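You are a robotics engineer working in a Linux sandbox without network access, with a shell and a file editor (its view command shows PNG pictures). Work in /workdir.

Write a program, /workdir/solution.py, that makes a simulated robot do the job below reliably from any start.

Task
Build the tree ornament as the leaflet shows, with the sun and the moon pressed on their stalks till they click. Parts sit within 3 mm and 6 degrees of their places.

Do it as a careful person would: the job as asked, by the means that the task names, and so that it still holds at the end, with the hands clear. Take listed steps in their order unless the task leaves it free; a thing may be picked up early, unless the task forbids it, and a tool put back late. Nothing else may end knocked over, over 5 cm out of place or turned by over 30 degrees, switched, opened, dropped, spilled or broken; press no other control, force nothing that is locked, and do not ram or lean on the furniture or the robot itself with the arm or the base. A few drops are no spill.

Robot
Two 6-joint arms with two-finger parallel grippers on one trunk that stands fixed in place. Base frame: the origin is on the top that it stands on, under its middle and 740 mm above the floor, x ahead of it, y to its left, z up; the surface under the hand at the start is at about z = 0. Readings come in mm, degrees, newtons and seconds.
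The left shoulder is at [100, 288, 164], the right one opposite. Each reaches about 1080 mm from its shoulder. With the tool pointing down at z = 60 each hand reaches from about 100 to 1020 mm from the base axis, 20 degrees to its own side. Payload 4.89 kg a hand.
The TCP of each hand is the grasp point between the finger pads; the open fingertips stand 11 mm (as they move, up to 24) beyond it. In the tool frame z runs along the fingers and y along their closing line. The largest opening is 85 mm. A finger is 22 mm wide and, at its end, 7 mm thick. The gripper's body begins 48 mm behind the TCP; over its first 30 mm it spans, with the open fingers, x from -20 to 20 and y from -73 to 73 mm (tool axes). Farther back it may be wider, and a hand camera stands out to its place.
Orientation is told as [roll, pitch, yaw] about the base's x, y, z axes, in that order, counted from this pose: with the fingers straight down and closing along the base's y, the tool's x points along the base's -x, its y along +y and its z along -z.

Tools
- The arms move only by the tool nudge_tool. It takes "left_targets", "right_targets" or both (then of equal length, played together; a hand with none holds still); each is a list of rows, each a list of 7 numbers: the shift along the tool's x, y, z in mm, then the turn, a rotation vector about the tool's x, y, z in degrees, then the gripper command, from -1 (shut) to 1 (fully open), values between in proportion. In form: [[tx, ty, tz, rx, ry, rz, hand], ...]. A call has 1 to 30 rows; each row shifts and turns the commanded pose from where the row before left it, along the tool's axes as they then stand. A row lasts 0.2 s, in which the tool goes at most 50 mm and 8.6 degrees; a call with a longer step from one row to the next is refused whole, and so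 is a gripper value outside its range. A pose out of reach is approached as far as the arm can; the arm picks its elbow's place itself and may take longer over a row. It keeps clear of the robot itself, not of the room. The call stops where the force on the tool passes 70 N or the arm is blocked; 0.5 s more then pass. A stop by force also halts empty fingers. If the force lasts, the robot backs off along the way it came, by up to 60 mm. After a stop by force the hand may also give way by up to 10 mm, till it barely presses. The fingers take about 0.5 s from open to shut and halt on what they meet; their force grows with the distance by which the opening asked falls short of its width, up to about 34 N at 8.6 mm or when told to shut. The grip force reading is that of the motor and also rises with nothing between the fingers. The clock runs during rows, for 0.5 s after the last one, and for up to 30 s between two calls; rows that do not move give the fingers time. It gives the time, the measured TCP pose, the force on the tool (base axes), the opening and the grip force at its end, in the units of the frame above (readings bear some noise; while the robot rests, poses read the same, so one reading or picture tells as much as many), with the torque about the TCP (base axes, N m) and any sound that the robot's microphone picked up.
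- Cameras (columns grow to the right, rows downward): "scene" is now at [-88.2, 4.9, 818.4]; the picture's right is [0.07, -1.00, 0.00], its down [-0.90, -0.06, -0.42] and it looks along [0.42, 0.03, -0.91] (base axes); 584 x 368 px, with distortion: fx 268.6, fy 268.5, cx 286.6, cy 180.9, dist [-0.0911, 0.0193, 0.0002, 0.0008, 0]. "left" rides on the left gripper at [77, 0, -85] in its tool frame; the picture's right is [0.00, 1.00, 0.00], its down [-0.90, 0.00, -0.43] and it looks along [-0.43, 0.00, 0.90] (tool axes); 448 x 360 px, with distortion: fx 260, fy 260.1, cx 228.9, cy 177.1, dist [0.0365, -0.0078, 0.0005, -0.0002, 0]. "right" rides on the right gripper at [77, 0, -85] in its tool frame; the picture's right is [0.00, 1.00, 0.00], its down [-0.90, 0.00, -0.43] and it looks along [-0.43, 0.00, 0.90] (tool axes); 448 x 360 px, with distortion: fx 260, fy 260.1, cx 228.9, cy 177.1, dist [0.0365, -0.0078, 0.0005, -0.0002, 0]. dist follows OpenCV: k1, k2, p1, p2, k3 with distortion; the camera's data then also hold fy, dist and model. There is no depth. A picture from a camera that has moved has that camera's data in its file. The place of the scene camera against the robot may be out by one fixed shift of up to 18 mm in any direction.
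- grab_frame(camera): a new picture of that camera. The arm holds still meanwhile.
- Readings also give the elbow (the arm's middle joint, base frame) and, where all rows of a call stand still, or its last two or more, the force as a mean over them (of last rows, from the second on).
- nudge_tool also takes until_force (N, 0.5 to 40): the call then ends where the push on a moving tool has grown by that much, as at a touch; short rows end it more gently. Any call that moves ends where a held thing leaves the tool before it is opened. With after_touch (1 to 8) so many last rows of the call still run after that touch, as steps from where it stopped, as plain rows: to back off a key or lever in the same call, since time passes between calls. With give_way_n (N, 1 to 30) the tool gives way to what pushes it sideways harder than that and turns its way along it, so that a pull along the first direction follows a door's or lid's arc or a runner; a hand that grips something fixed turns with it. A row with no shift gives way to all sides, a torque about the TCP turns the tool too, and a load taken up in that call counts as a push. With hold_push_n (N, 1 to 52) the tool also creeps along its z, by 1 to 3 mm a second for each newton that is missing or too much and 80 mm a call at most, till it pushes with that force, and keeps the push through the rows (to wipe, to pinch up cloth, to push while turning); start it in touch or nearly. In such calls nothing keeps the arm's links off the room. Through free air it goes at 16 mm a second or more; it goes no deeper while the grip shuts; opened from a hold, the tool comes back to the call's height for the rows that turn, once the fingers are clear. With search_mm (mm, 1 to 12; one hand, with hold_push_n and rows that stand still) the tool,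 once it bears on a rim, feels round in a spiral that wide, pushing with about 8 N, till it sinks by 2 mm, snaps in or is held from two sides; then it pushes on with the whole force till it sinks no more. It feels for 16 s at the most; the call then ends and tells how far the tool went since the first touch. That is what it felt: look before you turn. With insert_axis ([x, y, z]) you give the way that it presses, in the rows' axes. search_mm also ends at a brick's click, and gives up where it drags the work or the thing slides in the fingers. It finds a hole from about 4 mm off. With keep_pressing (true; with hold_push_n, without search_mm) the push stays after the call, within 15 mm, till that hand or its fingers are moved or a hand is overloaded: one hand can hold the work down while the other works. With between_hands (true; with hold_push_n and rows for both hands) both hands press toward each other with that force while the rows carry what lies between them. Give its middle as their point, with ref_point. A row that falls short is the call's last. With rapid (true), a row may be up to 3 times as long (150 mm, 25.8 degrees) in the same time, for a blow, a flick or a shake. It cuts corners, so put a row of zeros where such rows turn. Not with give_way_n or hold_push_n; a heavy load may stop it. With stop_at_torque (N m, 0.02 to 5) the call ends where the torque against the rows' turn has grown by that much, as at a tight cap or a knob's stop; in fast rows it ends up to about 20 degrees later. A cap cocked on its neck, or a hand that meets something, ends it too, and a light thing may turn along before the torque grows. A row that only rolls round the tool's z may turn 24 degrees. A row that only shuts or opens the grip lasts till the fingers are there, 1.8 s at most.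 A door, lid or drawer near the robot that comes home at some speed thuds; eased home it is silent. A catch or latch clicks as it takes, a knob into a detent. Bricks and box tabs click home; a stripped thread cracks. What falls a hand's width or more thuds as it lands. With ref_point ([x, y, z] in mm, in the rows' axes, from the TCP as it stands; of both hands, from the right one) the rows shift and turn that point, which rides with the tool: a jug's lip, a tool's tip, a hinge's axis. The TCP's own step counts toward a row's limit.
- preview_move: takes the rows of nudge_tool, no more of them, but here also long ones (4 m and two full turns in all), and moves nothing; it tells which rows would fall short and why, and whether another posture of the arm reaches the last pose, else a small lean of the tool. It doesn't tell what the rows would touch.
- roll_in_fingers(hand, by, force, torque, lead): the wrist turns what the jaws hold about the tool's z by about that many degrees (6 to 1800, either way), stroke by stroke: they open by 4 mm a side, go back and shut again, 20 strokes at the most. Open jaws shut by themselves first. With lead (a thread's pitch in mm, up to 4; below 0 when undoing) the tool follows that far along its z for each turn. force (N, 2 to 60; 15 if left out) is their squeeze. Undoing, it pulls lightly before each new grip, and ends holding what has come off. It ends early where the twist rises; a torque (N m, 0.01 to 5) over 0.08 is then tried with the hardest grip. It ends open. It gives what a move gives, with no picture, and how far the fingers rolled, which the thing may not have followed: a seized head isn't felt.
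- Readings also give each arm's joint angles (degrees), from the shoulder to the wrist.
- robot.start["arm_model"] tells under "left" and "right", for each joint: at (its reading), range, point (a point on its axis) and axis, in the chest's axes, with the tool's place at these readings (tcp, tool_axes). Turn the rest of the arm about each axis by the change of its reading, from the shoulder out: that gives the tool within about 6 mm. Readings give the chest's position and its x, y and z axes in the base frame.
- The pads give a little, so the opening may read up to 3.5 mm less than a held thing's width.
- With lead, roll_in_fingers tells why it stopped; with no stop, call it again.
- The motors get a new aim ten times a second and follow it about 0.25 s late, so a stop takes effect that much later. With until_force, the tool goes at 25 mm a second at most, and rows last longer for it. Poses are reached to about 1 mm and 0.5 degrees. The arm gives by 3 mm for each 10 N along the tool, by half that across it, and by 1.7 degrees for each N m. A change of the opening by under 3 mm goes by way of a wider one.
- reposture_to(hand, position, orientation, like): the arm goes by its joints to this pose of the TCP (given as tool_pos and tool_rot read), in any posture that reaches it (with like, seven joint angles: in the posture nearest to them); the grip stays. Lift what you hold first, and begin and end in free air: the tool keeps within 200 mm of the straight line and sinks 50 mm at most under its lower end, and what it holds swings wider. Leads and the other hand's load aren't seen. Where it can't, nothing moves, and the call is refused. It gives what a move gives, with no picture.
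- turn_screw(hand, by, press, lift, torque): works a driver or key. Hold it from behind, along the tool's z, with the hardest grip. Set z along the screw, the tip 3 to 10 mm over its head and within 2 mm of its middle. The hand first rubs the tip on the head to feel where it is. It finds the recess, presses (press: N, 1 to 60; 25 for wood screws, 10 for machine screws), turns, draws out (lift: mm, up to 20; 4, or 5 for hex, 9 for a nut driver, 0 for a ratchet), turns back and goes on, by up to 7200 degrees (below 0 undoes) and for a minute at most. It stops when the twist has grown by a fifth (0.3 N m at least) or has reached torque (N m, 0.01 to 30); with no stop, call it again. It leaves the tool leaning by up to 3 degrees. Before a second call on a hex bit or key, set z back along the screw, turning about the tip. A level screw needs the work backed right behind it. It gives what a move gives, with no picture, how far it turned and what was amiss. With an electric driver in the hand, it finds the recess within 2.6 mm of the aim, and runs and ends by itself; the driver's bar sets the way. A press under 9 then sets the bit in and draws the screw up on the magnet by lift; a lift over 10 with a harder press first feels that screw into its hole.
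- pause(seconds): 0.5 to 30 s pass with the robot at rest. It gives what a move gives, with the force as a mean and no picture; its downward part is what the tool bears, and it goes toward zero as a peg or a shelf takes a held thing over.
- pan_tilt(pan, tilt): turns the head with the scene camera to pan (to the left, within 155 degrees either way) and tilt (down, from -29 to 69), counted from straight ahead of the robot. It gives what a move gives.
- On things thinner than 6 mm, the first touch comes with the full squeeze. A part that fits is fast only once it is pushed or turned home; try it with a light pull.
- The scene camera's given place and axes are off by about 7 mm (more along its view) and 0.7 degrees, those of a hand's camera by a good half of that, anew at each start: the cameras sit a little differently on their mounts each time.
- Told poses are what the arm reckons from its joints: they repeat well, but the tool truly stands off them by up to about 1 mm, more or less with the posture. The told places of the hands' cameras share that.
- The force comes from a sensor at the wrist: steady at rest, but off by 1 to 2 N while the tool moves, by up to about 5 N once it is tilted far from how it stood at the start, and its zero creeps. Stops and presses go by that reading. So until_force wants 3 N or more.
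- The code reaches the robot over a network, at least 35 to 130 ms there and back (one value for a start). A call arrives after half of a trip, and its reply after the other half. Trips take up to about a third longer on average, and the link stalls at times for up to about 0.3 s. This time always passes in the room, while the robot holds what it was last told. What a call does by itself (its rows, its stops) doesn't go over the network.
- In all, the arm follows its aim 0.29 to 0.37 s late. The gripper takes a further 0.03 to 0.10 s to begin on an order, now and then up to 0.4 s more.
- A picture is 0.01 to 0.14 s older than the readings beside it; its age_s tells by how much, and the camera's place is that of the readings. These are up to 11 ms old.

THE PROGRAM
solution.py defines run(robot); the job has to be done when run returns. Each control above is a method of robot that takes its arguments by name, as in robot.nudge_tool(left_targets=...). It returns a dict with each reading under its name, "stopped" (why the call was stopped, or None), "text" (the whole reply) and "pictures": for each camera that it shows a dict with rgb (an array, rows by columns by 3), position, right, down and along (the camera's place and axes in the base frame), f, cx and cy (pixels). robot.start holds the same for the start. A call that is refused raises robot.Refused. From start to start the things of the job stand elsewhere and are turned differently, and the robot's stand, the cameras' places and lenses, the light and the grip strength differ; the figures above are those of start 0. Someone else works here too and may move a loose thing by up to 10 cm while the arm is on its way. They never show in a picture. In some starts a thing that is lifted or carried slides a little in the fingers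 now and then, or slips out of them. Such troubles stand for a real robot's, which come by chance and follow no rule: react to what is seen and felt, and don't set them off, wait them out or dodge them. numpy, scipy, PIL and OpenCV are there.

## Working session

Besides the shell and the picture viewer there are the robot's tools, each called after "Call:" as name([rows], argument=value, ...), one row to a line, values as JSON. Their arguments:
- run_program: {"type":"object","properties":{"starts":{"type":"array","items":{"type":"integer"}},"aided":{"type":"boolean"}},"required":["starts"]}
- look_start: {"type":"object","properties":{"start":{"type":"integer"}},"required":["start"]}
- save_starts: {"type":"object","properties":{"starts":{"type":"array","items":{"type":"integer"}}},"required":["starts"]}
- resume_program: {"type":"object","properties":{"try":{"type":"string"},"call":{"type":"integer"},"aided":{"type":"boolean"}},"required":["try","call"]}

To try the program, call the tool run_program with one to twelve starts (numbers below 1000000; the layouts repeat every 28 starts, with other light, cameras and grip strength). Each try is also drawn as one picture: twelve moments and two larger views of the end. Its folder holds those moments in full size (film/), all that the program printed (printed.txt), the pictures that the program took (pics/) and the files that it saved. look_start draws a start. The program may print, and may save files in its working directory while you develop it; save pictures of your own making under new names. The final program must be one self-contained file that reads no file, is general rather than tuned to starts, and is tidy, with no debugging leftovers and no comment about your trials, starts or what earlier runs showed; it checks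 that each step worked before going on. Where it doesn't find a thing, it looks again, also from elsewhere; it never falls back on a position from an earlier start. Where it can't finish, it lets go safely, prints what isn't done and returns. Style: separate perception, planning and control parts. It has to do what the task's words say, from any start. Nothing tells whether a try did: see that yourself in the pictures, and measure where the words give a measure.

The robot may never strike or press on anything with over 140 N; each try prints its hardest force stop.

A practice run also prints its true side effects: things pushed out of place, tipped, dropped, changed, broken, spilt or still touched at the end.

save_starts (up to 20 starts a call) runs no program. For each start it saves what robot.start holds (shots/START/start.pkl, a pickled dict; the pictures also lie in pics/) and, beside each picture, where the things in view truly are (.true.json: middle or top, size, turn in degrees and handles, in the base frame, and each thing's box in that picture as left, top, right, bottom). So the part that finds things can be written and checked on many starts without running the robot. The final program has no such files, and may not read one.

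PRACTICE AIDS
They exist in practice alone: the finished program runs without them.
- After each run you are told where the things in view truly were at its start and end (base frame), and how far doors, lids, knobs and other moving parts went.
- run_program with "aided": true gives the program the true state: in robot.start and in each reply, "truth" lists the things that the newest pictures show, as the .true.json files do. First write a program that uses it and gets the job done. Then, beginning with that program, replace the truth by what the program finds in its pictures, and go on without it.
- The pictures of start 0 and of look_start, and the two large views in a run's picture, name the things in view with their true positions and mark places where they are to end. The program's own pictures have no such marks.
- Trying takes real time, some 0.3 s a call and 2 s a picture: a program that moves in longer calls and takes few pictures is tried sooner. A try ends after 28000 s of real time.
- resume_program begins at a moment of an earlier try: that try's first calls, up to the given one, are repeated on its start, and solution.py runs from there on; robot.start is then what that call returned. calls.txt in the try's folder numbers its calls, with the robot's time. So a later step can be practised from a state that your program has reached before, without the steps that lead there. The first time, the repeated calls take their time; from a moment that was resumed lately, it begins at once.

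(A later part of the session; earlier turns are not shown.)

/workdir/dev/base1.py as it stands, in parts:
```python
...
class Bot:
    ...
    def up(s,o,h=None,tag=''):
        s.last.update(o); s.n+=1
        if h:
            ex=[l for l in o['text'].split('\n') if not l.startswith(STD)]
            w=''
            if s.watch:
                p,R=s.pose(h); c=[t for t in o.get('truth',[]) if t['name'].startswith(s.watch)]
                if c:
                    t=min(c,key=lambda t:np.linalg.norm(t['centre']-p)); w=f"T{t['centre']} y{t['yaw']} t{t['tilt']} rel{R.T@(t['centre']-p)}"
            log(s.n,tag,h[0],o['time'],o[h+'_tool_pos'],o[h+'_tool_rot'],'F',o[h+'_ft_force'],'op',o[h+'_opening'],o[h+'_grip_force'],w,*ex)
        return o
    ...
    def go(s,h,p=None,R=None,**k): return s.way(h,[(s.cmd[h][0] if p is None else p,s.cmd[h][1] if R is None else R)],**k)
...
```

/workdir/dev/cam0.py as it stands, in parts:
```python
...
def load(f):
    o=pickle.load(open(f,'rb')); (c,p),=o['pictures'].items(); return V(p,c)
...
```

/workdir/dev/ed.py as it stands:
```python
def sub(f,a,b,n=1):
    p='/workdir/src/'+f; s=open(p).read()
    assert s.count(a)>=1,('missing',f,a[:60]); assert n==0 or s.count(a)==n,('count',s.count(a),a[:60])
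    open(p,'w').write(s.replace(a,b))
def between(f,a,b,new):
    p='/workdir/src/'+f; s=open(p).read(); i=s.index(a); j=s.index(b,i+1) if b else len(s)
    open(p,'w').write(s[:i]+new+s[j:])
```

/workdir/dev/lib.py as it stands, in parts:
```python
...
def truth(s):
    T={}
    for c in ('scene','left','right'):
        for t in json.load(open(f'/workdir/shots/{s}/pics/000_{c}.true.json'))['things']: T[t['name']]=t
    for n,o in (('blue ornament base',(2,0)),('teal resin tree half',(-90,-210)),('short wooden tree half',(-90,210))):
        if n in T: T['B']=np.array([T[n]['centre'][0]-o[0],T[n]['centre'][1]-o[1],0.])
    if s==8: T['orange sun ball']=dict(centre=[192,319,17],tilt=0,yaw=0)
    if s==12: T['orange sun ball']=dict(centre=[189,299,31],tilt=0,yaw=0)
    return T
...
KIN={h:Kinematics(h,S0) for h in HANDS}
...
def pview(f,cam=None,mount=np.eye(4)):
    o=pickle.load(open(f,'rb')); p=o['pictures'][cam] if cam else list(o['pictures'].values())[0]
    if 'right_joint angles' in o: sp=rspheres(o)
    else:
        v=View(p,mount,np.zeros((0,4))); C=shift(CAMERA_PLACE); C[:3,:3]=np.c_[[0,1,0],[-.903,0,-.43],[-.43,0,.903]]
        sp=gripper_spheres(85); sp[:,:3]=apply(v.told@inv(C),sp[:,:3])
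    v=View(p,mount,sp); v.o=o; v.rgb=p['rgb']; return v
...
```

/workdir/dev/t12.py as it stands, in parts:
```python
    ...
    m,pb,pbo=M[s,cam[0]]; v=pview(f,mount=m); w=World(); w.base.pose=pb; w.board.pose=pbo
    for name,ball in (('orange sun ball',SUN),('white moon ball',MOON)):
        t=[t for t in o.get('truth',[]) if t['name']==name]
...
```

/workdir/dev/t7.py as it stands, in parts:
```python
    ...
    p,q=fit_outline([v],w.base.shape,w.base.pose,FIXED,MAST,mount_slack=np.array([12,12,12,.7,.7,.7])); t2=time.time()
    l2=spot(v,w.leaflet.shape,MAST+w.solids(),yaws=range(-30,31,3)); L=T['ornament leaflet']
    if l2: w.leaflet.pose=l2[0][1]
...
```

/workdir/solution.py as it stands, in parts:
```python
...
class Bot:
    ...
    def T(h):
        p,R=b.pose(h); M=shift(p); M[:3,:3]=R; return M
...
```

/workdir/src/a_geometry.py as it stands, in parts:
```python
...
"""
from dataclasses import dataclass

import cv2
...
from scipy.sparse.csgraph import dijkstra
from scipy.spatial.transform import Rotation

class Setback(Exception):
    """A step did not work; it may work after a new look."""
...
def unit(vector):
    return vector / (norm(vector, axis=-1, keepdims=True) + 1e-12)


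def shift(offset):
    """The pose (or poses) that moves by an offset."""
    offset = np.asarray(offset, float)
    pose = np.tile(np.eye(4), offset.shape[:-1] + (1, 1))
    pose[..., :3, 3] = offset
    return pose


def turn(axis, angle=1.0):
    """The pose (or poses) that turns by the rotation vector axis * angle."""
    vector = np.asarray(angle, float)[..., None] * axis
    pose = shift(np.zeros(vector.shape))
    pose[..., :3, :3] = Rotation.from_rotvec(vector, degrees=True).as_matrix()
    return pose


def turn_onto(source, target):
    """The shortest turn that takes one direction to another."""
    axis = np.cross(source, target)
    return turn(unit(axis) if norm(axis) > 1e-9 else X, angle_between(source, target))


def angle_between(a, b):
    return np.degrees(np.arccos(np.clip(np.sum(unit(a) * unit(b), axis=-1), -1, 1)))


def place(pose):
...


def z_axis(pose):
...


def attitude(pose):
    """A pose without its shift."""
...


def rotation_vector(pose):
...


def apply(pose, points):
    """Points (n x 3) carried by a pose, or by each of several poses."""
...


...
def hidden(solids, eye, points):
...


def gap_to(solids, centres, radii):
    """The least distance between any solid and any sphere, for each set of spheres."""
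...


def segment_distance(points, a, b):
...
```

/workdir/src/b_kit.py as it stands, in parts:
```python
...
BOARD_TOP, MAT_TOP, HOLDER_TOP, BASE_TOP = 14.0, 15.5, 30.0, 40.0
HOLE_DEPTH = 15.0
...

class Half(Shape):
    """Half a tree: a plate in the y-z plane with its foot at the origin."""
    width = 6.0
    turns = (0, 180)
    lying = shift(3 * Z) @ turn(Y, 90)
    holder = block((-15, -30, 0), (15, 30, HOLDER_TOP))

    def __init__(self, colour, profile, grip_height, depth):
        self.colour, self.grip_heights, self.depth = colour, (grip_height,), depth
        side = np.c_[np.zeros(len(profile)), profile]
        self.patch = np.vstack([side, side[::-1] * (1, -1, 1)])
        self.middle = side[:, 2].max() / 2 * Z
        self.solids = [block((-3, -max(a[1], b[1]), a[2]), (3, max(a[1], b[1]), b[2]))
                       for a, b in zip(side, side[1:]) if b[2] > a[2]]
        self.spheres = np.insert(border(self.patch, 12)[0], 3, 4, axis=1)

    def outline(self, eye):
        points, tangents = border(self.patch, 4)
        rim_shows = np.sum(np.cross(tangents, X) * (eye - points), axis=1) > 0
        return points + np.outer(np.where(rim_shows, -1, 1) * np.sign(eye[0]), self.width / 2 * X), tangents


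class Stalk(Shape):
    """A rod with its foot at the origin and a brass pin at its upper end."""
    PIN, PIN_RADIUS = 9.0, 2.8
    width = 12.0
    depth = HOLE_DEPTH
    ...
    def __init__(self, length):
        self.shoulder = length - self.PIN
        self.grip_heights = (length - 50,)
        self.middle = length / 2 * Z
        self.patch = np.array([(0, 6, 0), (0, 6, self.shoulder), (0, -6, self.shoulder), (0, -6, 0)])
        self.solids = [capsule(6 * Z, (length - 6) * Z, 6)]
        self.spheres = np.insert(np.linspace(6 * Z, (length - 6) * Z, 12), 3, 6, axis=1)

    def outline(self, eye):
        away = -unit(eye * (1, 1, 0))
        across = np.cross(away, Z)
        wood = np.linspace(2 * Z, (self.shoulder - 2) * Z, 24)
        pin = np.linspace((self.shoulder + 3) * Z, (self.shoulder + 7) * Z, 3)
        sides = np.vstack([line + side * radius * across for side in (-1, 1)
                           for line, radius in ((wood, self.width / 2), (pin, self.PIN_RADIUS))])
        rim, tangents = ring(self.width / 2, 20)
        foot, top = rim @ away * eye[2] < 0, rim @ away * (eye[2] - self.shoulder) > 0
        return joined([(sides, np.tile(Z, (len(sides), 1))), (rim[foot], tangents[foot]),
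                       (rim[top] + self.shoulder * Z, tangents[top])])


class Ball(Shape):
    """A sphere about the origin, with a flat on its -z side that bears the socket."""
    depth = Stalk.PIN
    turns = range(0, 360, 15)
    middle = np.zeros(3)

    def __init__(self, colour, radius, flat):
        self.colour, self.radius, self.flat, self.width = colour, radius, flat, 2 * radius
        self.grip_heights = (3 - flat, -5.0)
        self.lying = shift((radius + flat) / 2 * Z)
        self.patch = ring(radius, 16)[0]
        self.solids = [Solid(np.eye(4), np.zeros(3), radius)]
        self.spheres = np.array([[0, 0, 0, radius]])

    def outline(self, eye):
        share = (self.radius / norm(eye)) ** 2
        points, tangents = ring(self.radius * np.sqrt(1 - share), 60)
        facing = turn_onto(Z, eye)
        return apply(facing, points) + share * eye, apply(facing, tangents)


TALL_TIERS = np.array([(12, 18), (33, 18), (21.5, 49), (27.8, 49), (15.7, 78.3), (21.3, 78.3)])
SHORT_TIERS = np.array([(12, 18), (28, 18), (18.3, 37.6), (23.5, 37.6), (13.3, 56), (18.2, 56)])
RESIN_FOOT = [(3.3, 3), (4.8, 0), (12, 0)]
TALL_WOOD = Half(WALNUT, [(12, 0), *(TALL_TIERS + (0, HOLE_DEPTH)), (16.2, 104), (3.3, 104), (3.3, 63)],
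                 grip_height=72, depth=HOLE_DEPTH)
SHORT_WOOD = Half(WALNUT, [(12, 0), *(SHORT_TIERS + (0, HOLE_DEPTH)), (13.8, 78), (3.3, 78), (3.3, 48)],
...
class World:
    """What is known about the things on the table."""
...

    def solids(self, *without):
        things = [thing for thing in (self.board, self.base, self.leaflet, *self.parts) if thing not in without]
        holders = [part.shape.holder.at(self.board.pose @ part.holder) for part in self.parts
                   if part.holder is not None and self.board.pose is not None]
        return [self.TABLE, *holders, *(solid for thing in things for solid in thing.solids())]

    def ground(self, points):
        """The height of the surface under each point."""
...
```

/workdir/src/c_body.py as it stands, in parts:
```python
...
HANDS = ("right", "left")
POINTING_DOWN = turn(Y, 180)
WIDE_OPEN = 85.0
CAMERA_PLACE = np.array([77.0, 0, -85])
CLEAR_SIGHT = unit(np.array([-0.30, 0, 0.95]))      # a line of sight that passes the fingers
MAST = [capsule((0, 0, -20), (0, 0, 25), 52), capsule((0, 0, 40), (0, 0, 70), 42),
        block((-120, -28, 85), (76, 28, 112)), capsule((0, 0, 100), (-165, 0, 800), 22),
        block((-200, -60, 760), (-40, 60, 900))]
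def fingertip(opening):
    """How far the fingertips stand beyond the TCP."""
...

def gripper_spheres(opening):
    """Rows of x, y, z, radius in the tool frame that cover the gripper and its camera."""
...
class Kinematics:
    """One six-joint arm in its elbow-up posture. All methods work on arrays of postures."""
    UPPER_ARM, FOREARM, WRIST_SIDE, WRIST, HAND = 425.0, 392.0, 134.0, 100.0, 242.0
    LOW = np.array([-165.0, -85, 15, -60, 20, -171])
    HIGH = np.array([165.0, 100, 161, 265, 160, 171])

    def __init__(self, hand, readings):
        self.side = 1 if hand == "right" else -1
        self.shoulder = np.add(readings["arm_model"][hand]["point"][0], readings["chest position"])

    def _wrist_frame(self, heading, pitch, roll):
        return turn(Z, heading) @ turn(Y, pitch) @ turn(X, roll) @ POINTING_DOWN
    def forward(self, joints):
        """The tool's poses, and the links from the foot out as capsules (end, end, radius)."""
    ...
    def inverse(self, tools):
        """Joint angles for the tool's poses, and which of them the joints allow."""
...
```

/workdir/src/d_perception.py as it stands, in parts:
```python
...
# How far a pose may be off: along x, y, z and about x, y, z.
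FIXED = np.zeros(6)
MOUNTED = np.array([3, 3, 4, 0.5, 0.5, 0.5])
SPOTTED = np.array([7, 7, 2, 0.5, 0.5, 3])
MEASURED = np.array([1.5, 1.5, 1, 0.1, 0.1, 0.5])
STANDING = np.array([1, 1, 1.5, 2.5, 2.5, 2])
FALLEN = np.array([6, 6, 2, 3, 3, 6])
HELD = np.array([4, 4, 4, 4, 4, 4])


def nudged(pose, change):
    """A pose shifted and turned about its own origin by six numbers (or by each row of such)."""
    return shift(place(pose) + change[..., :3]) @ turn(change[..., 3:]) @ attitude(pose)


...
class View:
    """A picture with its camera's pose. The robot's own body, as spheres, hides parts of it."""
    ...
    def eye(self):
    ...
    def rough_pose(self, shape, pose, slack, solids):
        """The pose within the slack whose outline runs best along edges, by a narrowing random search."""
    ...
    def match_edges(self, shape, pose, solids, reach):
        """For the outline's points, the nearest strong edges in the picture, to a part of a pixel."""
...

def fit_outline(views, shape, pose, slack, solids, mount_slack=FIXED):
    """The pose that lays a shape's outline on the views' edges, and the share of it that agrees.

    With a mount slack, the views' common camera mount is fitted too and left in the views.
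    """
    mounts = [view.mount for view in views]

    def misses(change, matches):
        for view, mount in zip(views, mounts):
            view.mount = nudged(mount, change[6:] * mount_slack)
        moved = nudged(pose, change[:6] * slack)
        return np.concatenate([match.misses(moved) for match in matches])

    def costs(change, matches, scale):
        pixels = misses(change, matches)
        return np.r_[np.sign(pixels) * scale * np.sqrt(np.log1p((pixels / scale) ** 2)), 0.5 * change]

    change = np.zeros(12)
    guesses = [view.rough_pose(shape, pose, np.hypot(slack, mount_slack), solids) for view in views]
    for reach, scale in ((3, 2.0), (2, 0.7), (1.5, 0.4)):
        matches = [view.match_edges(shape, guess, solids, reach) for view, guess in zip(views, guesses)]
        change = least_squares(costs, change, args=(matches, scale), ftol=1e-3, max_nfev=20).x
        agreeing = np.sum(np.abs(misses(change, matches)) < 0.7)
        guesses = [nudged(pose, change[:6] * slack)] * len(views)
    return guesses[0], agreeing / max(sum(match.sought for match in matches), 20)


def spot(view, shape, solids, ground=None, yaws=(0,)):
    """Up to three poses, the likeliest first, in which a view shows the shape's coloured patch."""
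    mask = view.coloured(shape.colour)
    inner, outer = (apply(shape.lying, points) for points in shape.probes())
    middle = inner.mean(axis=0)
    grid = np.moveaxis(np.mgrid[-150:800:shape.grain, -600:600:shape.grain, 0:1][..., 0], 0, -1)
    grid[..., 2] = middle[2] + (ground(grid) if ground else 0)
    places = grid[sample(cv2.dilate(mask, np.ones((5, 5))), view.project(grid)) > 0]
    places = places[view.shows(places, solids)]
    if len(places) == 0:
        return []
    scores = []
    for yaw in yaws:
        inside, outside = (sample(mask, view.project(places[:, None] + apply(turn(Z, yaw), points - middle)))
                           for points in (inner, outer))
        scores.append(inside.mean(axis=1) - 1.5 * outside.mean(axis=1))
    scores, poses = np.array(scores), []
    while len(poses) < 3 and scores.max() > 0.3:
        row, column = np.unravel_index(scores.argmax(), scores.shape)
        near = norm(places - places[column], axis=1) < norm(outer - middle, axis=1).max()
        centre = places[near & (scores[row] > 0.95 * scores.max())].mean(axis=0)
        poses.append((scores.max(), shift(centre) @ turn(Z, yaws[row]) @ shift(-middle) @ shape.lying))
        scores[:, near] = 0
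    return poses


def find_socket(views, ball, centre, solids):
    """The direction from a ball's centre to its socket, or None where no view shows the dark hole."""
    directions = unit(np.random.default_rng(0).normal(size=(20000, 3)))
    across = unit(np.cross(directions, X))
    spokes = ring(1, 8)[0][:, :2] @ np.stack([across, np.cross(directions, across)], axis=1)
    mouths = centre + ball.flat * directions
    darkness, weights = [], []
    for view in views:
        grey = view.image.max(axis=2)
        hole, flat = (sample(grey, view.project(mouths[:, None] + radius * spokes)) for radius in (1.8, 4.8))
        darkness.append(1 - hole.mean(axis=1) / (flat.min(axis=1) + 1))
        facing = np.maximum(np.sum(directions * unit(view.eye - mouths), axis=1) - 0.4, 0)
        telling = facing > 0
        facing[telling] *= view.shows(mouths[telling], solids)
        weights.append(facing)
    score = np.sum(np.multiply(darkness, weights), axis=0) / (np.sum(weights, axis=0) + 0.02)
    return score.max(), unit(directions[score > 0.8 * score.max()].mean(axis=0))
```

```bash
cd /workdir && python - <<'E'
exec(open('/workdir/dev/ed.py').read())
between('d_perception.py','def fit_outline(','def spot(','''def fit_outline(views, shape, pose, slack, solids, mount_slack=FIXED):
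    """The pose that lays a shape's outline on the views' edges, and the share of it that agrees.

    Each view may be off by a pixel or so, as the arm's told poses are. With a mount slack, the
    views' common camera mount is fitted too and left in the views.
    """
    mounts = [view.mount for view in views]

    def misses(change, matches):
        for view, mount in zip(views, mounts):
            view.mount = nudged(mount, change[6:12] * mount_slack)
        moved = nudged(pose, change[:6] * slack)
        return np.concatenate([match.misses(moved) + match.normals @ (0.5 * drift)
                               for match, drift in zip(matches, change[12:].reshape(-1, 2))])

    def costs(change, matches, scale):
        pixels = misses(change, matches)
        return np.r_[np.sign(pixels) * scale * np.sqrt(np.log1p((pixels / scale) ** 2)), 0.7 * change]

    change = np.zeros(12 + 2 * len(views))
    guesses = [view.rough_pose(shape, pose, slack + mount_slack + MEASURED / 2, solids) for view in views]
    for reach, scale in ((3, 3.0), (2, 0.8), (1.5, 0.5)):
        matches = [view.match_edges(shape, guess, solids, reach) for view, guess in zip(views, guesses)]
        change = least_squares(costs, change, args=(matches, scale), ftol=1e-3, max_nfev=20).x
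        agreeing = np.sum(np.abs(misses(change, matches)) < 0.8)
        guesses = [nudged(pose, change[:6] * slack)] * len(views)
    return guesses[0], agreeing / max(sum(match.sought for match in matches), 20)


''')
sub('d_perception.py','''    return score.max(), unit(directions[score > 0.8 * score.max()].mean(axis=0))
''','''    return unit(directions[score > 0.8 * score.max()].mean(axis=0)) if score.max() > 0.35 else None
''')
sub('d_perception.py','axis=1) - 0.4, 0)','axis=1) - 0.33, 0)')
sub('d_perception.py','''        poses.append((scores.max(), shift(centre) @ turn(Z, yaws[row]) @ shift(-middle) @ shape.lying))
''','''        poses.append(shift(centre) @ turn(Z, yaws[row]) @ shift(-middle) @ shape.lying)
''')
sub('d_perception.py','scores.max() > 0.3:\n        row','scores.max() > 0.5:\n        row')
between('d_perception.py','FIXED = ','def nudged','''FIXED = np.zeros(6)
HAND_MOUNT = np.array([3, 3, 4, 0.5, 0.5, 0.5])
SCENE_MOUNT = np.array([12, 12, 12, 0.7, 0.7, 0.7])
SPOTTED = np.array([7, 7, 1.5, 0.2, 0.2, 3])
MEASURED = np.array([1.5, 1.5, 1, 0.1, 0.1, 0.5])
STANDING = np.array([0.7, 0.7, 0.5, 1.5, 1.5, 1])
INSERTED = np.array([0.5, 0.5, 5, 1, 1, 1])
FALLEN = np.array([6, 6, 1.5, 3, 3, 6])
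HELD = np.array([4, 4, 4, 4, 4, 4])


''')
sub('b_kit.py','''class Half(Shape):
''','''class Piece(Shape):
    """The shape of a part that is picked up and pushed into its seat along its -z."""
    width = 0.0             # between the fingers
    depth = 0.0             # how far it travels from the first touch till it is seated
    turns = (0,)            # turns about its z that leave it the same
    middle = np.zeros(3)
    face = X                # the side from which it is best seen
    spheres = None          # rows of x, y, z, radius that cover it

    def grasps(self, pose):
        """Poses of the point between the fingertips that take it from its upper end."""
        raise NotImplementedError


def leaning(yaws, leans):
    """Attitudes of a gripper that points down, then leans about its closing line and yaws."""
    return np.reshape(turn(Z, yaws)[:, None] @ turn(Y, np.add(leans, 180)), (-1, 4, 4))


class Half(Piece):
''')
sub('b_kit.py','self.colour, self.grip_heights, self.depth = colour, (grip_height,), depth','self.colour, self.grip_height, self.depth = colour, grip_height, depth')
sub('b_kit.py','''self.width / 2 * X), tangents


class Stalk(Shape):''','''self.width / 2 * X), tangents

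    def grasps(self, pose):
        return pose @ shift(self.grip_height * Z) @ leaning((90, 270), range(-40, 41, 10))


class Stalk(Piece):''')
sub('b_kit.py','        self.grip_heights = (length - 50,)\n','')
sub('b_kit.py','''tangents[top])])


class Ball(Shape):''','''tangents[top])])

    def grasps(self, pose):
        gripper = leaning(self.turns, range(-60, 61, 12))
        grip = pose @ shift((self.shoulder - 25) * Z) @ gripper
        return np.vstack([grip @ shift(reach * Z) for reach in (14, -7)])


class Ball(Piece):''')
sub('b_kit.py','''    turns = range(0, 360, 15)
    middle = np.zeros(3)
''','''    turns = range(0, 360, 15)
    face = -Z
''')
sub('b_kit.py','        self.grip_heights = (3 - flat, -5.0)\n','')
sub('b_kit.py','''apply(facing, tangents)

''','''apply(facing, tangents)

    def grasps(self, pose):
        gripper = leaning(self.turns, range(-60, 61, 12))
        grip = shift(place(pose)) @ gripper[np.abs(gripper[:, :3, 1] @ z_axis(pose)) < 0.7]
        return np.vstack([grip @ shift(reach * Z) for reach in (self.flat - 4.5, 4)])

''')
E
cat > src/e_planning.py <<'E'
# ======================================================================================
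# Planning
# ======================================================================================

REST = np.array([-8.0, -15, 95, 80, 90, 0])     # joint angles that keep an arm out of the way
FREE_GAP, WORK_GAP = 12.0, 1.5                  # the room kept on the way and at a part
HOVER = 28.0                                    # how high over its seat's rim a part waits
FINGER_ROOM = 14.0                              # how much wider than a part the fingers open
ATTITUDES = leaning(range(0, 360, 15), range(-96, 97, 12))


def tilt(tools):
    return angle_between(z_axis(tools), -Z)


def raised(pose, height):
    return shift(height * Z) @ pose


def bearing(azimuth, slant):
    """The direction that leans from straight up by a slant, toward an azimuth."""
    return z_axis(turn(Z, azimuth) @ turn(Y, slant))


def loaded_gripper(shape, grip):
    """Spheres in the tool frame that cover the gripper and a piece held at a pose in that frame."""
    piece = np.c_[apply(grip, shape.spheres[:, :3]), shape.spheres[:, 3]]
    return np.vstack([gripper_spheres(shape.width), piece])


def working_gripper(shape):
    """Spheres that cover the gripper as it shuts on a piece or lets it go."""
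    return np.unique(np.vstack([gripper_spheres(shape.width + room) for room in (0, FINGER_ROOM)]), axis=0)


class Planner:
    """Chooses poses and ways for one arm among solids, while the other arm stands still."""
    OWN_BODY_GAP, OTHER_ARM_GAP = 32.0, 30.0

    def __init__(self, kinematics, joints, solids, other_arm):
        self.kinematics, self.joints, self.solids, self.other_arm = kinematics, joints, solids + MAST, other_arm

    def room(self, joints, carried):
        """The least gap that the arm and what it carries leave, in each posture."""
        spheres = self.kinematics.spheres(joints, carried)[:, Kinematics.STILL_SPHERES:]
        centres, radii = spheres[..., :3], spheres[..., 3]
        hand = slice(-len(carried) - Kinematics.WRIST_SPHERES, None)
        own = [(segment_distance(centres[:, hand], a[:, None], b[:, None]) - radii[:, hand]).min(axis=1) - radius
               for a, b, radius in self.kinematics.forward(joints)[1][:4]]
        distances, nearest = KDTree(self.other_arm[:, :3]).query(centres, k=3)
        other = (distances - self.other_arm[nearest, 3] - radii[..., None]).min(axis=(1, 2))
        return np.min([gap_to(self.solids, centres, radii), np.min(own, axis=0) - self.OWN_BODY_GAP,
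                       other - self.OTHER_ARM_GAP], axis=0)

    def price(self, tools, costs, carried, gap, rise=0.0):
        """Costs of tool poses with tightness and travel added; infinite for a pose that lacks the
        gap, or from which the tool cannot rise straight up that far."""
        least = np.where(np.isfinite(costs), 1000.0, -1.0)
        for height in np.linspace(0, rise, 1 + int(np.ceil(rise / 14))):
            joints, allowed = self.kinematics.inverse(raised(tools, height))
            least[~allowed] = -1
            live = least >= gap
            if live.any():
                least[live] = np.minimum(least[live], self.room(joints[live], carried))
        travel = np.abs(joints - self.joints).max(axis=1)
        return np.where(least >= gap, costs + 25 * gap / np.maximum(least, gap) + 0.06 * travel, np.inf)

    def cheapest(self, tools, costs, carried, gap, rise=0.0):
        costs = self.price(tools, costs, carried, gap, rise)
        if np.isinf(costs.min()):
            raise Setback("there is no room for the hand")
        return tools[costs.argmin()]

    @staticmethod
    def _facing(points, axis, targets, direction):
        """Tool poses that bring points of the tool frame to targets, and by how many degrees an
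        axis of that frame then misses a direction."""
        tools = np.reshape(shift(targets)[..., None, :, :] @ ATTITUDES @ shift(-points)[..., None, :, :], (-1, 4, 4))
        return tools, angle_between(tools[:, :3, :3] @ axis, direction)

    def viewpoint(self, points, direction, distance, carried):
        """A tool pose from which the hand's camera sees the points, from about that side and distance."""
        distances = distance + np.array([0, 50, 110])
        tools, misses = self._facing(CAMERA_PLACE + np.outer(distances, CLEAR_SIGHT), -CLEAR_SIGHT,
                                     points.mean(axis=0), direction)
        unseen = hidden(self.solids, apply(tools, [CAMERA_PLACE]), points).mean(axis=1)
        costs = misses + 0.1 * tilt(tools) + 0.2 * np.repeat(distances, len(ATTITUDES)) + 80 * unseen
        lowest = np.min(apply(tools, carried[:, :3])[..., 2] - carried[:, 3], axis=1)
        return self.cheapest(tools, np.where((misses < 75) & (lowest > 65), costs, np.inf), carried, FREE_GAP)

    def display(self, shape, grip, where, direction):
        """A tool pose that holds a piece at a place, with its face toward a direction."""
        tools, misses = self._facing(apply(grip, [shape.middle]), grip[:3, :3] @ shape.face, where, direction)
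        return self.cheapest(tools, misses + 0.3 * tilt(tools), loaded_gripper(shape, grip), FREE_GAP)

    def placement(self, shape, grip, seat):
        """The best tool pose that holds a piece in its seat, and its cost."""
        tools = seat @ turn(Z, shape.turns) @ inv(grip)
        costs = np.where(tilt(tools) < 45, tilt(tools), np.inf)
        if np.isfinite(costs).any():
            costs = self.price(tools, costs, working_gripper(shape), WORK_GAP, shape.depth + HOVER)
        return tools[costs.argmin()], costs.min()

    def grasp(self, shape, pose, seat, rise):
        """The best tool pose for taking a piece, and its cost. One that can also seat it comes first."""
        tools = shape.grasps(pose) @ shift(-fingertip(shape.width) * Z)
        shallowness = np.sum((apply(pose, [shape.middle]) - place(tools)) * z_axis(tools), axis=1)
        costs = angle_between(z_axis(tools), -z_axis(pose)) + 0.3 * tilt(tools) + 2 * shallowness
        costs = self.price(tools, costs, working_gripper(shape), WORK_GAP, rise)
        for best in np.argsort(costs)[:min(20, np.isfinite(costs).sum())]:
            if np.isfinite(self.placement(shape, inv(tools[best]) @ pose, seat)[1]):
                return tools[best], costs[best]
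        return tools[costs.argmin()], costs.min() + 100

    def set_down(self, ball, grip, spots):
        """A tool pose that sets a ball on one of the spots with its flat as far down as may be."""
        tools, leans = self._facing(place(grip), z_axis(grip), spots, Z)
        heights = ball.radius * np.cos(np.maximum(np.arccos(ball.flat / ball.radius) - np.radians(leans), 0))
        crowding = 1500 / np.maximum(gap_to(self.solids, spots[:, None] + 70 * Z, 0), 1)
        costs = leans + np.repeat(crowding, len(ATTITUDES))
        costs[(tilt(tools) > 65) | (leans > angle_between(z_axis(grip), -Z) + 1)] = np.inf
        return self.cheapest(raised(tools, heights[:, None]), costs, working_gripper(ball), WORK_GAP, HOVER)

    def route(self, tool, carried):
        """Tool poses, one for each row, that lead to a pose round all obstacles."""
        ends = np.vstack([self.joints, self.kinematics.inverse(tool)[0]])
        lifted, allowed = self.kinematics.inverse([raised(self.kinematics.forward(ends)[0], height)
                                                   for height in (30, 70, 130, 200, 300)])
        hubs = [[pan, *REST[1:5], spin] for pan in (*ends[:, 0], 15) for spin in ends[:, 5]]
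        nodes = np.vstack([ends, lifted[allowed], hubs])
        corners = apply(self.kinematics.forward(nodes)[0], [0 * Z, -Kinematics.HAND * Z])
        lengths = (norm(corners[:, None] - corners, axis=-1).max(axis=-1)
                   + 0.5 * norm(nodes[:, None] - nodes, axis=-1) + 20)
        end_gaps, legs = self.room(ends, carried), {}
        while True:
            total, before = dijkstra(lengths, indices=0, return_predecessors=True)
            if np.isinf(total[1]):
                raise Setback("there is no clear way for the arm")
            way = [1]
            while way[0] != 0:
                way.insert(0, before[way[0]])
            pairs = list(zip(way, way[1:]))
            if all(pair in legs for pair in pairs):
                return self._paced(*(np.concatenate(each) for each in zip(*(legs[pair] for pair in pairs))))
            a, b = next(pair for pair in pairs if pair not in legs)
            joints = np.linspace(nodes[a], nodes[b], 2 + int(lengths[a, b] / 6))
            legs[a, b] = joints, self.room(joints, carried)
            from_ends = norm(joints[:, None] - ends, axis=-1)
            wanted = np.minimum(FREE_GAP, np.min(np.minimum(end_gaps, WORK_GAP) - 1 + 0.5 * from_ends, axis=1))
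            if np.any(legs[a, b][1] < wanted):
                lengths[a, b] = lengths[b, a] = np.inf

    def _paced(self, joints, gaps):
        """Rows along a way: short where it is tight and toward the end, since the arm lags."""
        tools = self.kinematics.forward(joints)[0]
        moved = norm(np.diff(apply(tools, [0 * Z, 100 * Z, CAMERA_PLACE]), axis=0), axis=-1).max(axis=1)
        turned = norm(rotation_vector(inv(tools[:-1]) @ tools[1:]), axis=1)
        to_go = np.cumsum(moved[::-1])[::-1]
        strides = np.minimum(np.clip(1.5 * gaps[1:], 10, 46), 6 + 0.7 * to_go)
        clock = np.r_[0, np.cumsum(np.maximum(moved / strides, turned / 8.3))]
        ticks = np.linspace(0, clock[-1], 2 + int(clock[-1]))[1:]
        return self.kinematics.forward(np.transpose([np.interp(ticks, clock, angles) for angles in joints.T]))[0]


E
cat > src/f_control.py <<'E'
# ======================================================================================
# Control
# ======================================================================================

class Arm:
    """Moves one arm and its gripper, and keeps track of the part that it holds."""
    MOST_ROWS = 30

    def __init__(self, robot, hand):
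        self.robot, self.hand = robot, hand
        self.kinematics = Kinematics(hand, robot.start)
        self.load = None            # the part in the fingers
        self.grip = None            # its pose in the tool frame
        self.sure_of_grip = False
        self._read(robot.start)
        self.asked_opening = min(self.opening, WIDE_OPEN)

    def _read(self, reply):
        roll, pitch, yaw = reply[f"{self.hand}_tool_rot"]
        self.pose = shift(reply[f"{self.hand}_tool_pos"]) @ turn(Z, yaw) @ turn(Y, pitch) @ turn(X, roll) @ POINTING_DOWN
        self.joints = self.kinematics.inverse(self.pose)[0][0]
        self.opening = reply[f"{self.hand}_opening"]

    def carried(self):
        """Spheres in the tool frame that cover the gripper and its load."""
        if self.load:
            return loaded_gripper(self.load.shape, self.grip)
        return gripper_spheres(self.asked_opening)

    def spheres(self, with_load=True):
        return self.kinematics.spheres(self.joints, self.carried() if with_load else gripper_spheres(self.opening))[0]

    def follow(self, poses, **options):
        """Goes through tool poses, one in each row. Returns why it stopped early, or None."""
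        steps = inv([self.pose, *poses[:-1]]) @ poses
        command = np.full(len(steps), 2 * self.asked_opening / WIDE_OPEN - 1)
        rows = np.c_[place(steps), rotation_vector(steps), command].tolist()
        for first in range(0, len(rows), self.MOST_ROWS):
            reply = self.robot.nudge_tool(**{f"{self.hand}_targets": rows[first:first + self.MOST_ROWS]}, **options)
            self._read(reply)
            if self.load:
                self._watch_load(reply)
            if reply["stopped"]:
                return reply["stopped"]
            if "out of reach" in reply["text"]:
                raise Setback(f"the {self.hand} arm cannot reach")
        return None

    def _watch_load(self, reply):
        part = self.load
        part.pose = self.pose @ self.grip
        part.clicked |= "snap" in reply["text"]
        if self.opening < part.shape.width - 4.5:
            self.load = part.pose = None
            raise Setback(f"the {part.name} slipped out of the fingers")

    def line(self, goal, stride, **options):
        """Goes straight to a tool pose in rows of about that length."""
        step = inv(self.pose) @ goal
        count = 1 + int(max(norm(place(step)) / stride, norm(rotation_vector(step)) / 4))
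        shares = np.arange(1, count + 1) / count
        return self.follow(self.pose @ shift(np.outer(shares, place(step))) @ turn(rotation_vector(step), shares),
                           **options)

    def rise(self, height, stride=8):
        self.line(raised(self.pose, height), stride)

    def feel_for_hole(self, force):
        """Presses straight down and feels round till the held part sinks."""
        self.follow([self.pose] * 2, hold_push_n=force, search_mm=3, insert_axis=(-Z @ self.pose[:3, :3]).tolist())

    def open(self, opening):
        self.load, self.asked_opening = None, opening
        if abs(self.opening - opening) > 3:
            self.follow([self.pose])

    def shut_on(self, part):
        self.asked_opening = 0.0
        self.follow([self.pose] * 2)
        if not -4.0 < self.opening - part.shape.width < 2.0:
            self.open(part.shape.width + FINGER_ROOM)
            raise Setback(f"the fingers did not shut on the {part.name}")
        self.load, self.grip = part, inv(self.pose) @ part.pose


class Rig:
    """Both arms and the cameras. One arm moves at a time."""

    def __init__(self, robot, world):
        self.robot, self.world = robot, world
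        self.arms = [Arm(robot, hand) for hand in HANDS]
        self.mounts = {camera: np.eye(4) for camera in ("scene", *HANDS)}

    def other(self, arm):
        return self.arms[1 - self.arms.index(arm)]

    def nearest_arm(self, point):
        return min(self.arms, key=lambda arm: norm(arm.kinematics.shoulder - point))

    def planner(self, arm, *without, other_rests=False):
        other = self.other(arm)
        spheres = other.kinematics.spheres(REST, other.carried())[0] if other_rests else other.spheres()
        return Planner(arm.kinematics, arm.joints, self.world.solids(arm.load, *without), spheres)

    def travel(self, arm, tool):
        if arm.follow(self.planner(arm).route(tool, arm.carried())):
            raise Setback(f"the {arm.hand} arm was stopped on its way")

    def park(self, arm):
        if np.abs(arm.joints - REST)[:5].max() > 3:
            self.travel(arm, arm.kinematics.forward(REST)[0][0])

    def give_room(self, arm):
        self.park(self.other(arm))

    def view(self, camera):
        picture = self.robot.grab_frame(camera=camera)["pictures"][camera]
        return View(picture, self.mounts[camera], np.vstack([arm.spheres(with_load=False) for arm in self.arms]))

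    def look(self, arm, points, direction, distance, subject=None):
        """Takes a hand's camera to see points from about that side and distance."""
        carried = arm.carried() if arm.load else np.vstack([arm.carried(), gripper_spheres(WIDE_OPEN)])
        self.travel(arm, self.planner(arm, subject).viewpoint(points, direction, distance, carried))
        if not arm.load:
            arm.asked_opening = WIDE_OPEN
        arm.follow([arm.pose])
        return self.view(arm.hand)


E
cat > src/g_job.py <<'E'
# ======================================================================================
# The job
# ======================================================================================

class Surveyor:
    """Takes the cameras where they are needed and keeps the world model true."""
    AGREEMENT = 0.5         # the share of an outline that must lie on edges

    def __init__(self, rig, world):
        self.rig, self.world = rig, world

    def refine(self, thing, views, *slacks, mount_slack=FIXED):
        """Corrects a thing's pose from views, within the first slack that makes its outline fit."""
        solids = self.world.solids(thing) + MAST
        for slack in slacks:
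            pose, agreement = fit_outline(views, thing.shape, thing.pose, slack, solids, mount_slack)
            if agreement > self.AGREEMENT:
                thing.pose = pose
                return
        raise Setback(f"the {thing.name} is not where it was expected")

    def overviews(self):
        """Views of the table: the scene camera's, then the hand cameras' from one place after another."""
        for arm in self.rig.arms:
            self.rig.park(arm)
        yield self.rig.view("scene")
        for arm in self.rig.arms:
            for x, y, azimuth in ((200, 330, 0), (430, 300, 180), (400, 60, 180), (90, 130, 0)):
                point = np.array([x, -arm.kinematics.side * y, BASE_TOP + 5])
                self.rig.give_room(arm)
                with suppress(Setback):
                    yield self.rig.look(arm, point[None], bearing(azimuth, 20), 330)

    def survey(self):
        """Finds the kit and the leaflet, and calibrates the cameras on the ornament's base."""
        world = self.world
        self.rig.robot.pan_tilt(pan=0, tilt=66)
        scene = next(self.overviews())
        for thing in (world.base, world.leaflet):
            thing.pose = next(iter(spot(scene, thing.shape, MAST, yaws=range(-45, 46, 3))), None)
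        if world.base.pose is None:
            raise Setback("the ornament base was not found")
        world.board.pose = world.base.pose
        world.stand_parts_in_holders()
        for arm in self.rig.arms:
            views = self.calibrate(arm)
        self.refine(world.board, views, MEASURED, 5 * SPOTTED)
        world.stand_parts_in_holders()
        self.refine(world.board, [scene], FIXED, mount_slack=SCENE_MOUNT)
        self.rig.mounts["scene"] = scene.mount
        for part in world.parts:
            if part.pose is None:
                part.pose = next(iter(spot(scene, part.shape, world.solids() + MAST, world.ground)), None)

    def calibrate(self, arm):
        """Fits a hand camera's mount and the base's pose to views from several sides."""
        base = self.world.base
        self.rig.give_room(arm)
        side = arm.kinematics.side
        views = [self.rig.look(arm, apply(base.pose, [45 * Z]), bearing(180, 20), 290)]
        base.pose = next(iter(spot(views[0], base.shape, MAST, yaws=range(-45, 46, 3))), base.pose)
        views += [self.rig.look(arm, apply(base.pose, [45 * Z]), bearing(side * azimuth, slant), 230)
                  for azimuth, slant in ((-100, 50), (170, 40), (70, 25))]
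        self.refine(base, views, SPOTTED, mount_slack=HAND_MOUNT)
        self.rig.mounts[arm.hand] = views[0].mount
        return views

    def look_round(self, arm, part, directions):
        points = apply(part.pose, part.shape.spheres[:, :3])
        distance = 160 + norm(np.ptp(points, axis=0)) / 3
        return [self.rig.look(arm, points, direction, distance, part) for direction in directions]

    def measure(self, arm, part, *slacks):
        """Looks closely at a part from several sides and corrects its pose."""
        self.rig.give_room(arm)
        toward_eye = apply(arm.pose, [CAMERA_PLACE])[0] - place(part.pose)
        if isinstance(part.shape, Ball) and not part.clicked:
            directions = bearing(arm.kinematics.side * np.array([-60, 180, 60]), 52)
        elif isinstance(part.shape, Half) and z_axis(part.pose) @ Z > 0.9:
            normal = part.pose[:3, 0] * np.sign(part.pose[:3, 0] @ (arm.kinematics.shoulder - place(part.pose)))
            directions = bearing(np.degrees(np.arctan2(normal[1], normal[0])) + np.array([-35, 35]), 42)
        else:
            directions = bearing(np.array([135, 225]), 42)
        if directions[-1] @ toward_eye > directions[0] @ toward_eye:
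            directions = directions[::-1]
        self.fit_part(part, self.look_round(arm, part, directions), *slacks)

    def fit_part(self, part, views, *slacks):
        """Corrects a part's pose from views. Returns whether they show which way round it is."""
        if not isinstance(part.shape, Ball):
            self.refine(part, views, *slacks)
            return True
        self.refine(part, views, *slacks)
        socket = find_socket(views, part.shape, place(part.pose), self.world.solids(part))
        part.pose = shift(place(part.pose)) @ (attitude(part.pose) if socket is None else turn_onto(-Z, socket))
        return socket is not None

    def find(self, part):
        """Measures a part where it was last seen, or else searches the table for it."""
        if part.pose is not None:
            with suppress(Setback):
                slacks = (FALLEN,) if isinstance(part.shape, Ball) else (STANDING, HELD)
                return self.measure(self.rig.nearest_arm(place(part.pose)), part, *slacks)
        part.pose = None
        yaws = (0,) if isinstance(part.shape, Ball) else range(0, 360, 5)
        for view in self.overviews():
            for part.pose in spot(view, part.shape, self.world.solids() + MAST, self.world.ground, yaws):
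                with suppress(Setback):
                    return self.measure(self.rig.nearest_arm(place(part.pose)), part, FALLEN)
            part.pose = None
        raise Setback(f"the {part.name} was not found")

    def inspect_grip(self, arm):
        """Shows a held part to the other hand's camera to learn how it sits in the fingers."""
        part, other = arm.load, self.rig.other(arm)
        across = arm.kinematics.side * Y
        self.rig.travel(arm, self.rig.planner(arm).display(part.shape, arm.grip, MEETING_PLACE - 40 * across, across))
        directions = [unit(across + 0.4 * X * sign + 0.25 * Z) for sign in (-1, 1)]
        arm.sure_of_grip = self.fit_part(part, self.look_round(other, part, directions), HELD, 3 * HELD)
        arm.grip = inv(arm.pose) @ part.pose
        self.rig.park(other)


class Builder:
    """Takes each part to its seat and sees that it sits there."""
    ATTEMPTS = 8

    def __init__(self, robot):
        self.world = World()
        self.rig = Rig(robot, self.world)
        self.surveyor = Surveyor(self.rig, self.world)

    def seat(self, part):
        """Where a part belongs, as the thing that it rests on now stands."""
        if isinstance(part.shape, Ball):
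            return part.rests_on.pose @ inv(part.rests_on.seat) @ part.seat
        return self.world.base.pose @ part.seat

    def sits(self, part):
        seat = self.world.base.pose @ part.seat
        offset = norm(apply(part.pose, [part.shape.middle]) - apply(self.seat(part), [part.shape.middle]))
        if isinstance(part.shape, Ball):
            return part.clicked and offset < 4
        return offset < 3 and angle_between(z_axis(part.pose), z_axis(seat)) < 6

    def pick(self, part):
        shape = part.shape
        rise = HOLE_DEPTH + HOVER
        near = self.rig.nearest_arm(place(part.pose))
        plans = []
        for arm, surcharge in ((near, 0), (self.rig.other(near), 60)):
            tool, cost = self.rig.planner(arm, part, other_rests=True).grasp(shape, part.pose, self.seat(part), rise)
            plans.append((cost + surcharge, arm, tool))
        cost, arm, tool = min(plans, key=lambda plan: plan[0])
        if np.isinf(cost):
            raise Setback(f"no hand can get at the {part.name}")
        self.rig.give_room(arm)
        arm.asked_opening = shape.width + FINGER_ROOM
        self.rig.travel(arm, raised(tool, rise + 15))
        try:
            if arm.line(raised(tool, 12), 8, until_force=8) or arm.line(tool, 4, until_force=8):
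                raise Setback(f"the fingers met something on their way to the {part.name}")
            arm.shut_on(part)
            arm.grip = inv(tool) @ part.pose
            arm.sure_of_grip = z_axis(part.pose) @ Z > 0.98
        finally:
            arm.rise(rise)
        return arm

    def insert(self, arm, part, tool):
        """Lowers a held part into its seat by touch, and lets it go there."""
        shape, base = part.shape, self.world.base
        in_seat = inv(self.seat(part)) @ tool
        self.rig.travel(arm, raised(tool, shape.depth + HOVER))
        arm.line(raised(tool, shape.depth + HOVER), 4)
        view = self.rig.view(arm.hand)
        self.surveyor.refine(base, [view], MEASURED)
        tool = self.seat(part) @ in_seat
        arm.sure_of_grip = False
        try:
            arm.line(raised(tool, shape.depth + 12), 4, until_force=6)
            touched = arm.line(raised(tool, -6), 3 if shape.depth < 20 else 4, until_force=6)
            if place(arm.pose - tool)[2] > min(0.55 * shape.depth, 8) and not part.clicked:
                arm.feel_for_hole(8)
            if not touched or place(arm.pose - tool)[2] > min(0.55 * shape.depth, 8) and not part.clicked:
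                raise Setback(f"the {part.name} did not go into its seat")
            if isinstance(shape, Ball) and not part.clicked:
                arm.line(raised(arm.pose, -8), 2, until_force=22)
                if not part.clicked:
                    raise Setback(f"the {part.name} did not click")
            arm.open(shape.width + FINGER_ROOM)
            part.pose = self.seat(part)
        finally:
            arm.line(raised(tool, shape.depth + HOVER) if arm.load else raised(arm.pose, 60), 10)

    def set_down(self, arm, part):
        """Sets a ball down with its flat nearer the table, to be taken again."""
        spots = apply(self.world.board.pose, [(x, y, 0) for x, y in ((-25, 48), (-25, -48), (-115, 0), (120, 100), (120, -100))])
        spots[:, 2] = self.world.ground(spots)
        tool = self.rig.planner(arm).set_down(part.shape, arm.grip, spots)
        self.rig.travel(arm, raised(tool, HOVER))
        arm.line(raised(tool, -2), 2, until_force=3)
        arm.open(part.shape.width + FINGER_ROOM)
        arm.rise(45)

    def deliver(self, arm, part):
        if not arm.sure_of_grip:
            self.surveyor.inspect_grip(arm)
        tool, cost = self.rig.planner(arm).placement(part.shape, arm.grip, self.seat(part))
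        if np.isfinite(cost) and arm.sure_of_grip:
            self.insert(arm, part, tool)
            self.surveyor.measure(arm, part, INSERTED)
        else:
            self.set_down(arm, part)

    def mount(self, part):
        for _ in range(self.ATTEMPTS):
            try:
                arm = next((arm for arm in self.rig.arms if arm.load is part), None)
                if arm is None:
                    self.surveyor.find(part)
                if arm or not self.sits(part):
                    self.deliver(arm or self.pick(part), part)
                if self.sits(part):
                    part.done = True
                    return
            except Setback as setback:
                print(f"Trying again: {setback}.")
        raise Setback(f"the {part.name} could not be seated")

    def build(self):
        self.surveyor.survey()
        for part in self.world.parts:
            self.mount(part)
        for arm in self.rig.arms:
            self.rig.park(arm)


def run(robot):
    builder = Builder(robot)
    try:
        builder.build()
    except (Setback, robot.Refused) as trouble:
        print(f"Giving up: {trouble}.")
    missing = [part.name for part in builder.world.parts if not part.done]
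    print(f"Not done: {', '.join(missing)}." if missing else "The ornament is built.")
E
python - <<'E'
exec(open('/workdir/dev/ed.py').read())
sub('a_geometry.py','from dataclasses import dataclass\n','from contextlib import suppress\nfrom dataclasses import dataclass\n')
sub('a_geometry.py','from scipy.spatial.transform','from scipy.spatial import KDTree\nfrom scipy.spatial.transform')
sub('c_body.py','    LOW = np.array','    STILL_SPHERES, WRIST_SPHERES = 6, 14    # how many of the links\' spheres lie at either end\n    LOW = np.array')
sub('e_planning.py','ATTITUDES = ','MEETING_PLACE = np.array([330.0, 0, 380])       # where one hand shows a part to the other\nATTITUDES = ')
sub('b_kit.py','''    def solids(self, *without):''','''    def stand_parts_in_holders(self):
        for part in self.parts:
            if part.holder is not None:
                part.pose = self.board.pose @ part.holder @ shift(BOARD_TOP * Z)

    def solids(self, *without):''')
sub('g_job.py','''        self.refine(part, views, *slacks)
        socket =''','''        self.refine(part, views, *(slack * (1, 1, 1, 0, 0, 0) for slack in slacks))
        socket =''')
exec(open('/workdir/dev/lib.py').read())
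print([(2 + round(norm(b[0] - a[0])) // r) for a,b,r in KIN['left'].forward(REST)[1]], place(KIN['left'].forward(REST)[0]))
E
```

```text
[2, 4, 4, 10, 4, 12, 5, 5, 4] [[451.04 339.74 400.29]]
```

```bash
cd /workdir && cat > dev/mock.py <<'E'
# kinematic mock: planning feasibility with perfect perception
exec(open('/workdir/dev/lib.py').read())
import traceback
class Mock:
    class Refused(Exception): pass
    def __init__(s,n,jitter=0):
        s.start=pickle.load(open(f'/workdir/shots/{n}/start.pkl','rb')); T=truth(n); s.w=w=World(); s.t=0; s.pics=0; s.ev=[]; s.rng=rng=np.random.default_rng(n+100*jitter)
        w.board.pose=w.base.pose=shift(T['B']); L=T['ornament leaflet']; w.leaflet.pose=shift((*L['centre'][:2],0))@turn(Z,L['yaw']+90)@shift(-92*X); w.stand_parts_in_holders()
        for p in w.parts:
            if p.pose is None:
                t=T['orange sun ball' if p.name=='sun' else 'white moon ball']; c=np.array(t['centre'],float); tl=t['tilt']
                while jitter:
                    c=np.array(t['centre'])+np.r_[rng.uniform(-80,80,2),0]; tl=rng.choice([0,90,130,170]); c[2]=w.ground(c)+(p.shape.radius if tl else p.shape.flat)
                    if gap_to(w.solids()+MAST,c[None]+6*Z,p.shape.radius)>1 and min(norm((c-k.shoulder)[:2]) for k in KIN.values())>120: break
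                p.pose=shift(c)@turn(Z,rng.uniform(0,360))@turn(Y,tl if tl>20 else 0)
        s.T={h:Arm(s,h).pose for h in HANDS}; s.op={h:85. for h in HANDS}; s.held={}
    def rep(s,stopped=None,text=''):
        o=dict(stopped=stopped,text=text,time=s.t)
        for h in HANDS:
            o[h+'_tool_pos']=place(s.T[h]).copy(); o[h+'_tool_rot']=Rotation.from_matrix((s.T[h]@POINTING_DOWN)[:3,:3]).as_euler('xyz',degrees=True); o[h+'_opening']=s.op[h]; o[h+'_ft_force']=[0,0,0]
        return o
    def pan_tilt(s,**k): return s.rep()
    def pause(s,seconds): s.t+=seconds; return s.rep()
    def nudge_tool(s,**k):
        h='left' if 'left_targets' in k else 'right'; s.t+=.6; rows=k[h+'_targets']; assert 0<len(rows)<=30
        for r in np.array(rows):
            assert norm(r[:3])<=50 and norm(r[3:6])<=8.6 and abs(r[6])<=1,r
            s.t+=max(.2,norm(r[:3])/25 if 'until_force' in k else 0); s.T[h]=s.T[h]@shift(r[:3])@turn(r[3:6]); op=(r[6]+1)*42.5
            if op<1 and h not in s.held and s.op[h]>1:
                s.op[h]=0
                for p in s.w.parts:
                    if gap_to(p.solids(),apply(s.T[h],[20*Z]),0)<4:
                        g=inv(s.T[h])@p.pose; s.held[h]=p,g; s.op[h]=24 if isinstance(p.shape,Half) and abs(g[1,0])<.5 else p.shape.width; s.ev.append(f'{p.name[0]}{p.name.split()[-1][0] if " " not in p.name else p.name.split()[1][0]}:{h[0]}{tilt(s.T[h]):.0f}'); break
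            elif op>=1:
                s.op[h]=op
                if h in s.held:
                    p,g=s.held.pop(h); s.ev[-1]+=f'>{tilt(s.T[h]):.0f}'
                    if isinstance(p.shape,Ball) and p.pose[2,2]>.86: p.pose=shift(place(p.pose))
            if h in s.held:
                p,g=s.held[h]; p.pose=s.T[h]@g; d=place(p.pose-s.w.base.pose@p.seat)
                if p.name in getattr(s,'drop',()) and s.rng.random()<.07:
                    s.drop=(); s.held.pop(h); s.op[h]=0; c0=place(p.pose).copy(); sc=10
                    while True:
                        sc+=1; c=c0+s.rng.normal(size=3)*sc; c[2]=s.w.ground(c); p.pose=shift(c)@turn(Z,s.rng.uniform(0,360))@p.shape.lying; P=apply(p.pose,p.shape.spheres[:,:3])
                        if gap_to(s.w.solids(p)+MAST,P,0)>2.5 and np.ptp(s.w.ground(P))<2: break
                    s.ev.append(f'DROP{(c-place(s.w.board.pose)).round()}'); return s.rep('left')
                if 'until_force' in k and norm(d[:2])<2 and d[2]<0:
                    s.T[h]=raised(s.T[h],-d[2]); p.pose=s.T[h]@g; return s.rep('force','snap' if isinstance(p.shape,Ball) else '')
        return s.rep()
class FV:
    def __init__(s,eye): s.eye=eye; s.mount=np.eye(4)
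def _view(self,c): R.pics+=1; return FV(np.array([-88,0,818.]) if c=='scene' else apply(R.T[c],[CAMERA_PLACE])[0])
Rig.view=_view
def same(shape): return [t for t in (R.w.board,R.w.base,R.w.leaflet,*R.w.parts) if t.shape is shape or type(t.shape) is type(shape) and not isinstance(shape,Piece)]
def fit_outline(views,shape,pose,slack,solids,mount_slack=None):
    t=min(same(shape),key=lambda t:norm(place(t.pose-pose))); d=norm(place(t.pose-pose))
    return (shift(place(t.pose))@attitude(pose) if isinstance(shape,Ball) else t.pose.copy()),float(d<15)
def spot(view,shape,solids,ground=None,yaws=None): return [shift(place(t.pose)) if isinstance(shape,Ball) else t.pose for t in same(shape) if not isinstance(shape,(Half,Stalk)) or t.pose[2,2]<.5]
def find_socket(views,ball,centre,solids):
    d=-z_axis(same(ball)[0].pose); return d if any(unit(v.eye-centre)@d>.45 for v in views) else None
if __name__=='__main__':
    jit=int(sys.argv[1]); drop=sys.argv[2]
    for n in map(int,sys.argv[3:]):
        R=Mock(n,jit); t0=time.time()
        if drop!='-': R.drop=(R.w.parts[int(R.rng.integers(10)) if drop=='r' else int(drop)].name,)
        out=[]; import builtins
        print=lambda *a: out.append(' '.join(map(str,a)))
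        try: run(R)
        except Exception: out.append(traceback.format_exc()[-900:])
        print=builtins.print
        print(n,f'sim {R.t:.0f} cpu {time.time()-t0:.0f} pics {R.pics}',*[e for e in R.ev if not e.endswith(('l0>0','r0>0'))],*dict.fromkeys(o for o in out if 'is built' not in o),flush=True)
E
python dev/mock.py 0 - 8
```

```text
8 sim 202 cpu 10 pics 43 Trying again: no hand can get at the moon. Giving up: the moon could not be seated. Not done: moon, sun, short wooden half, right wooden half, left wooden half, teal resin half, left resin half, right resin half.
```

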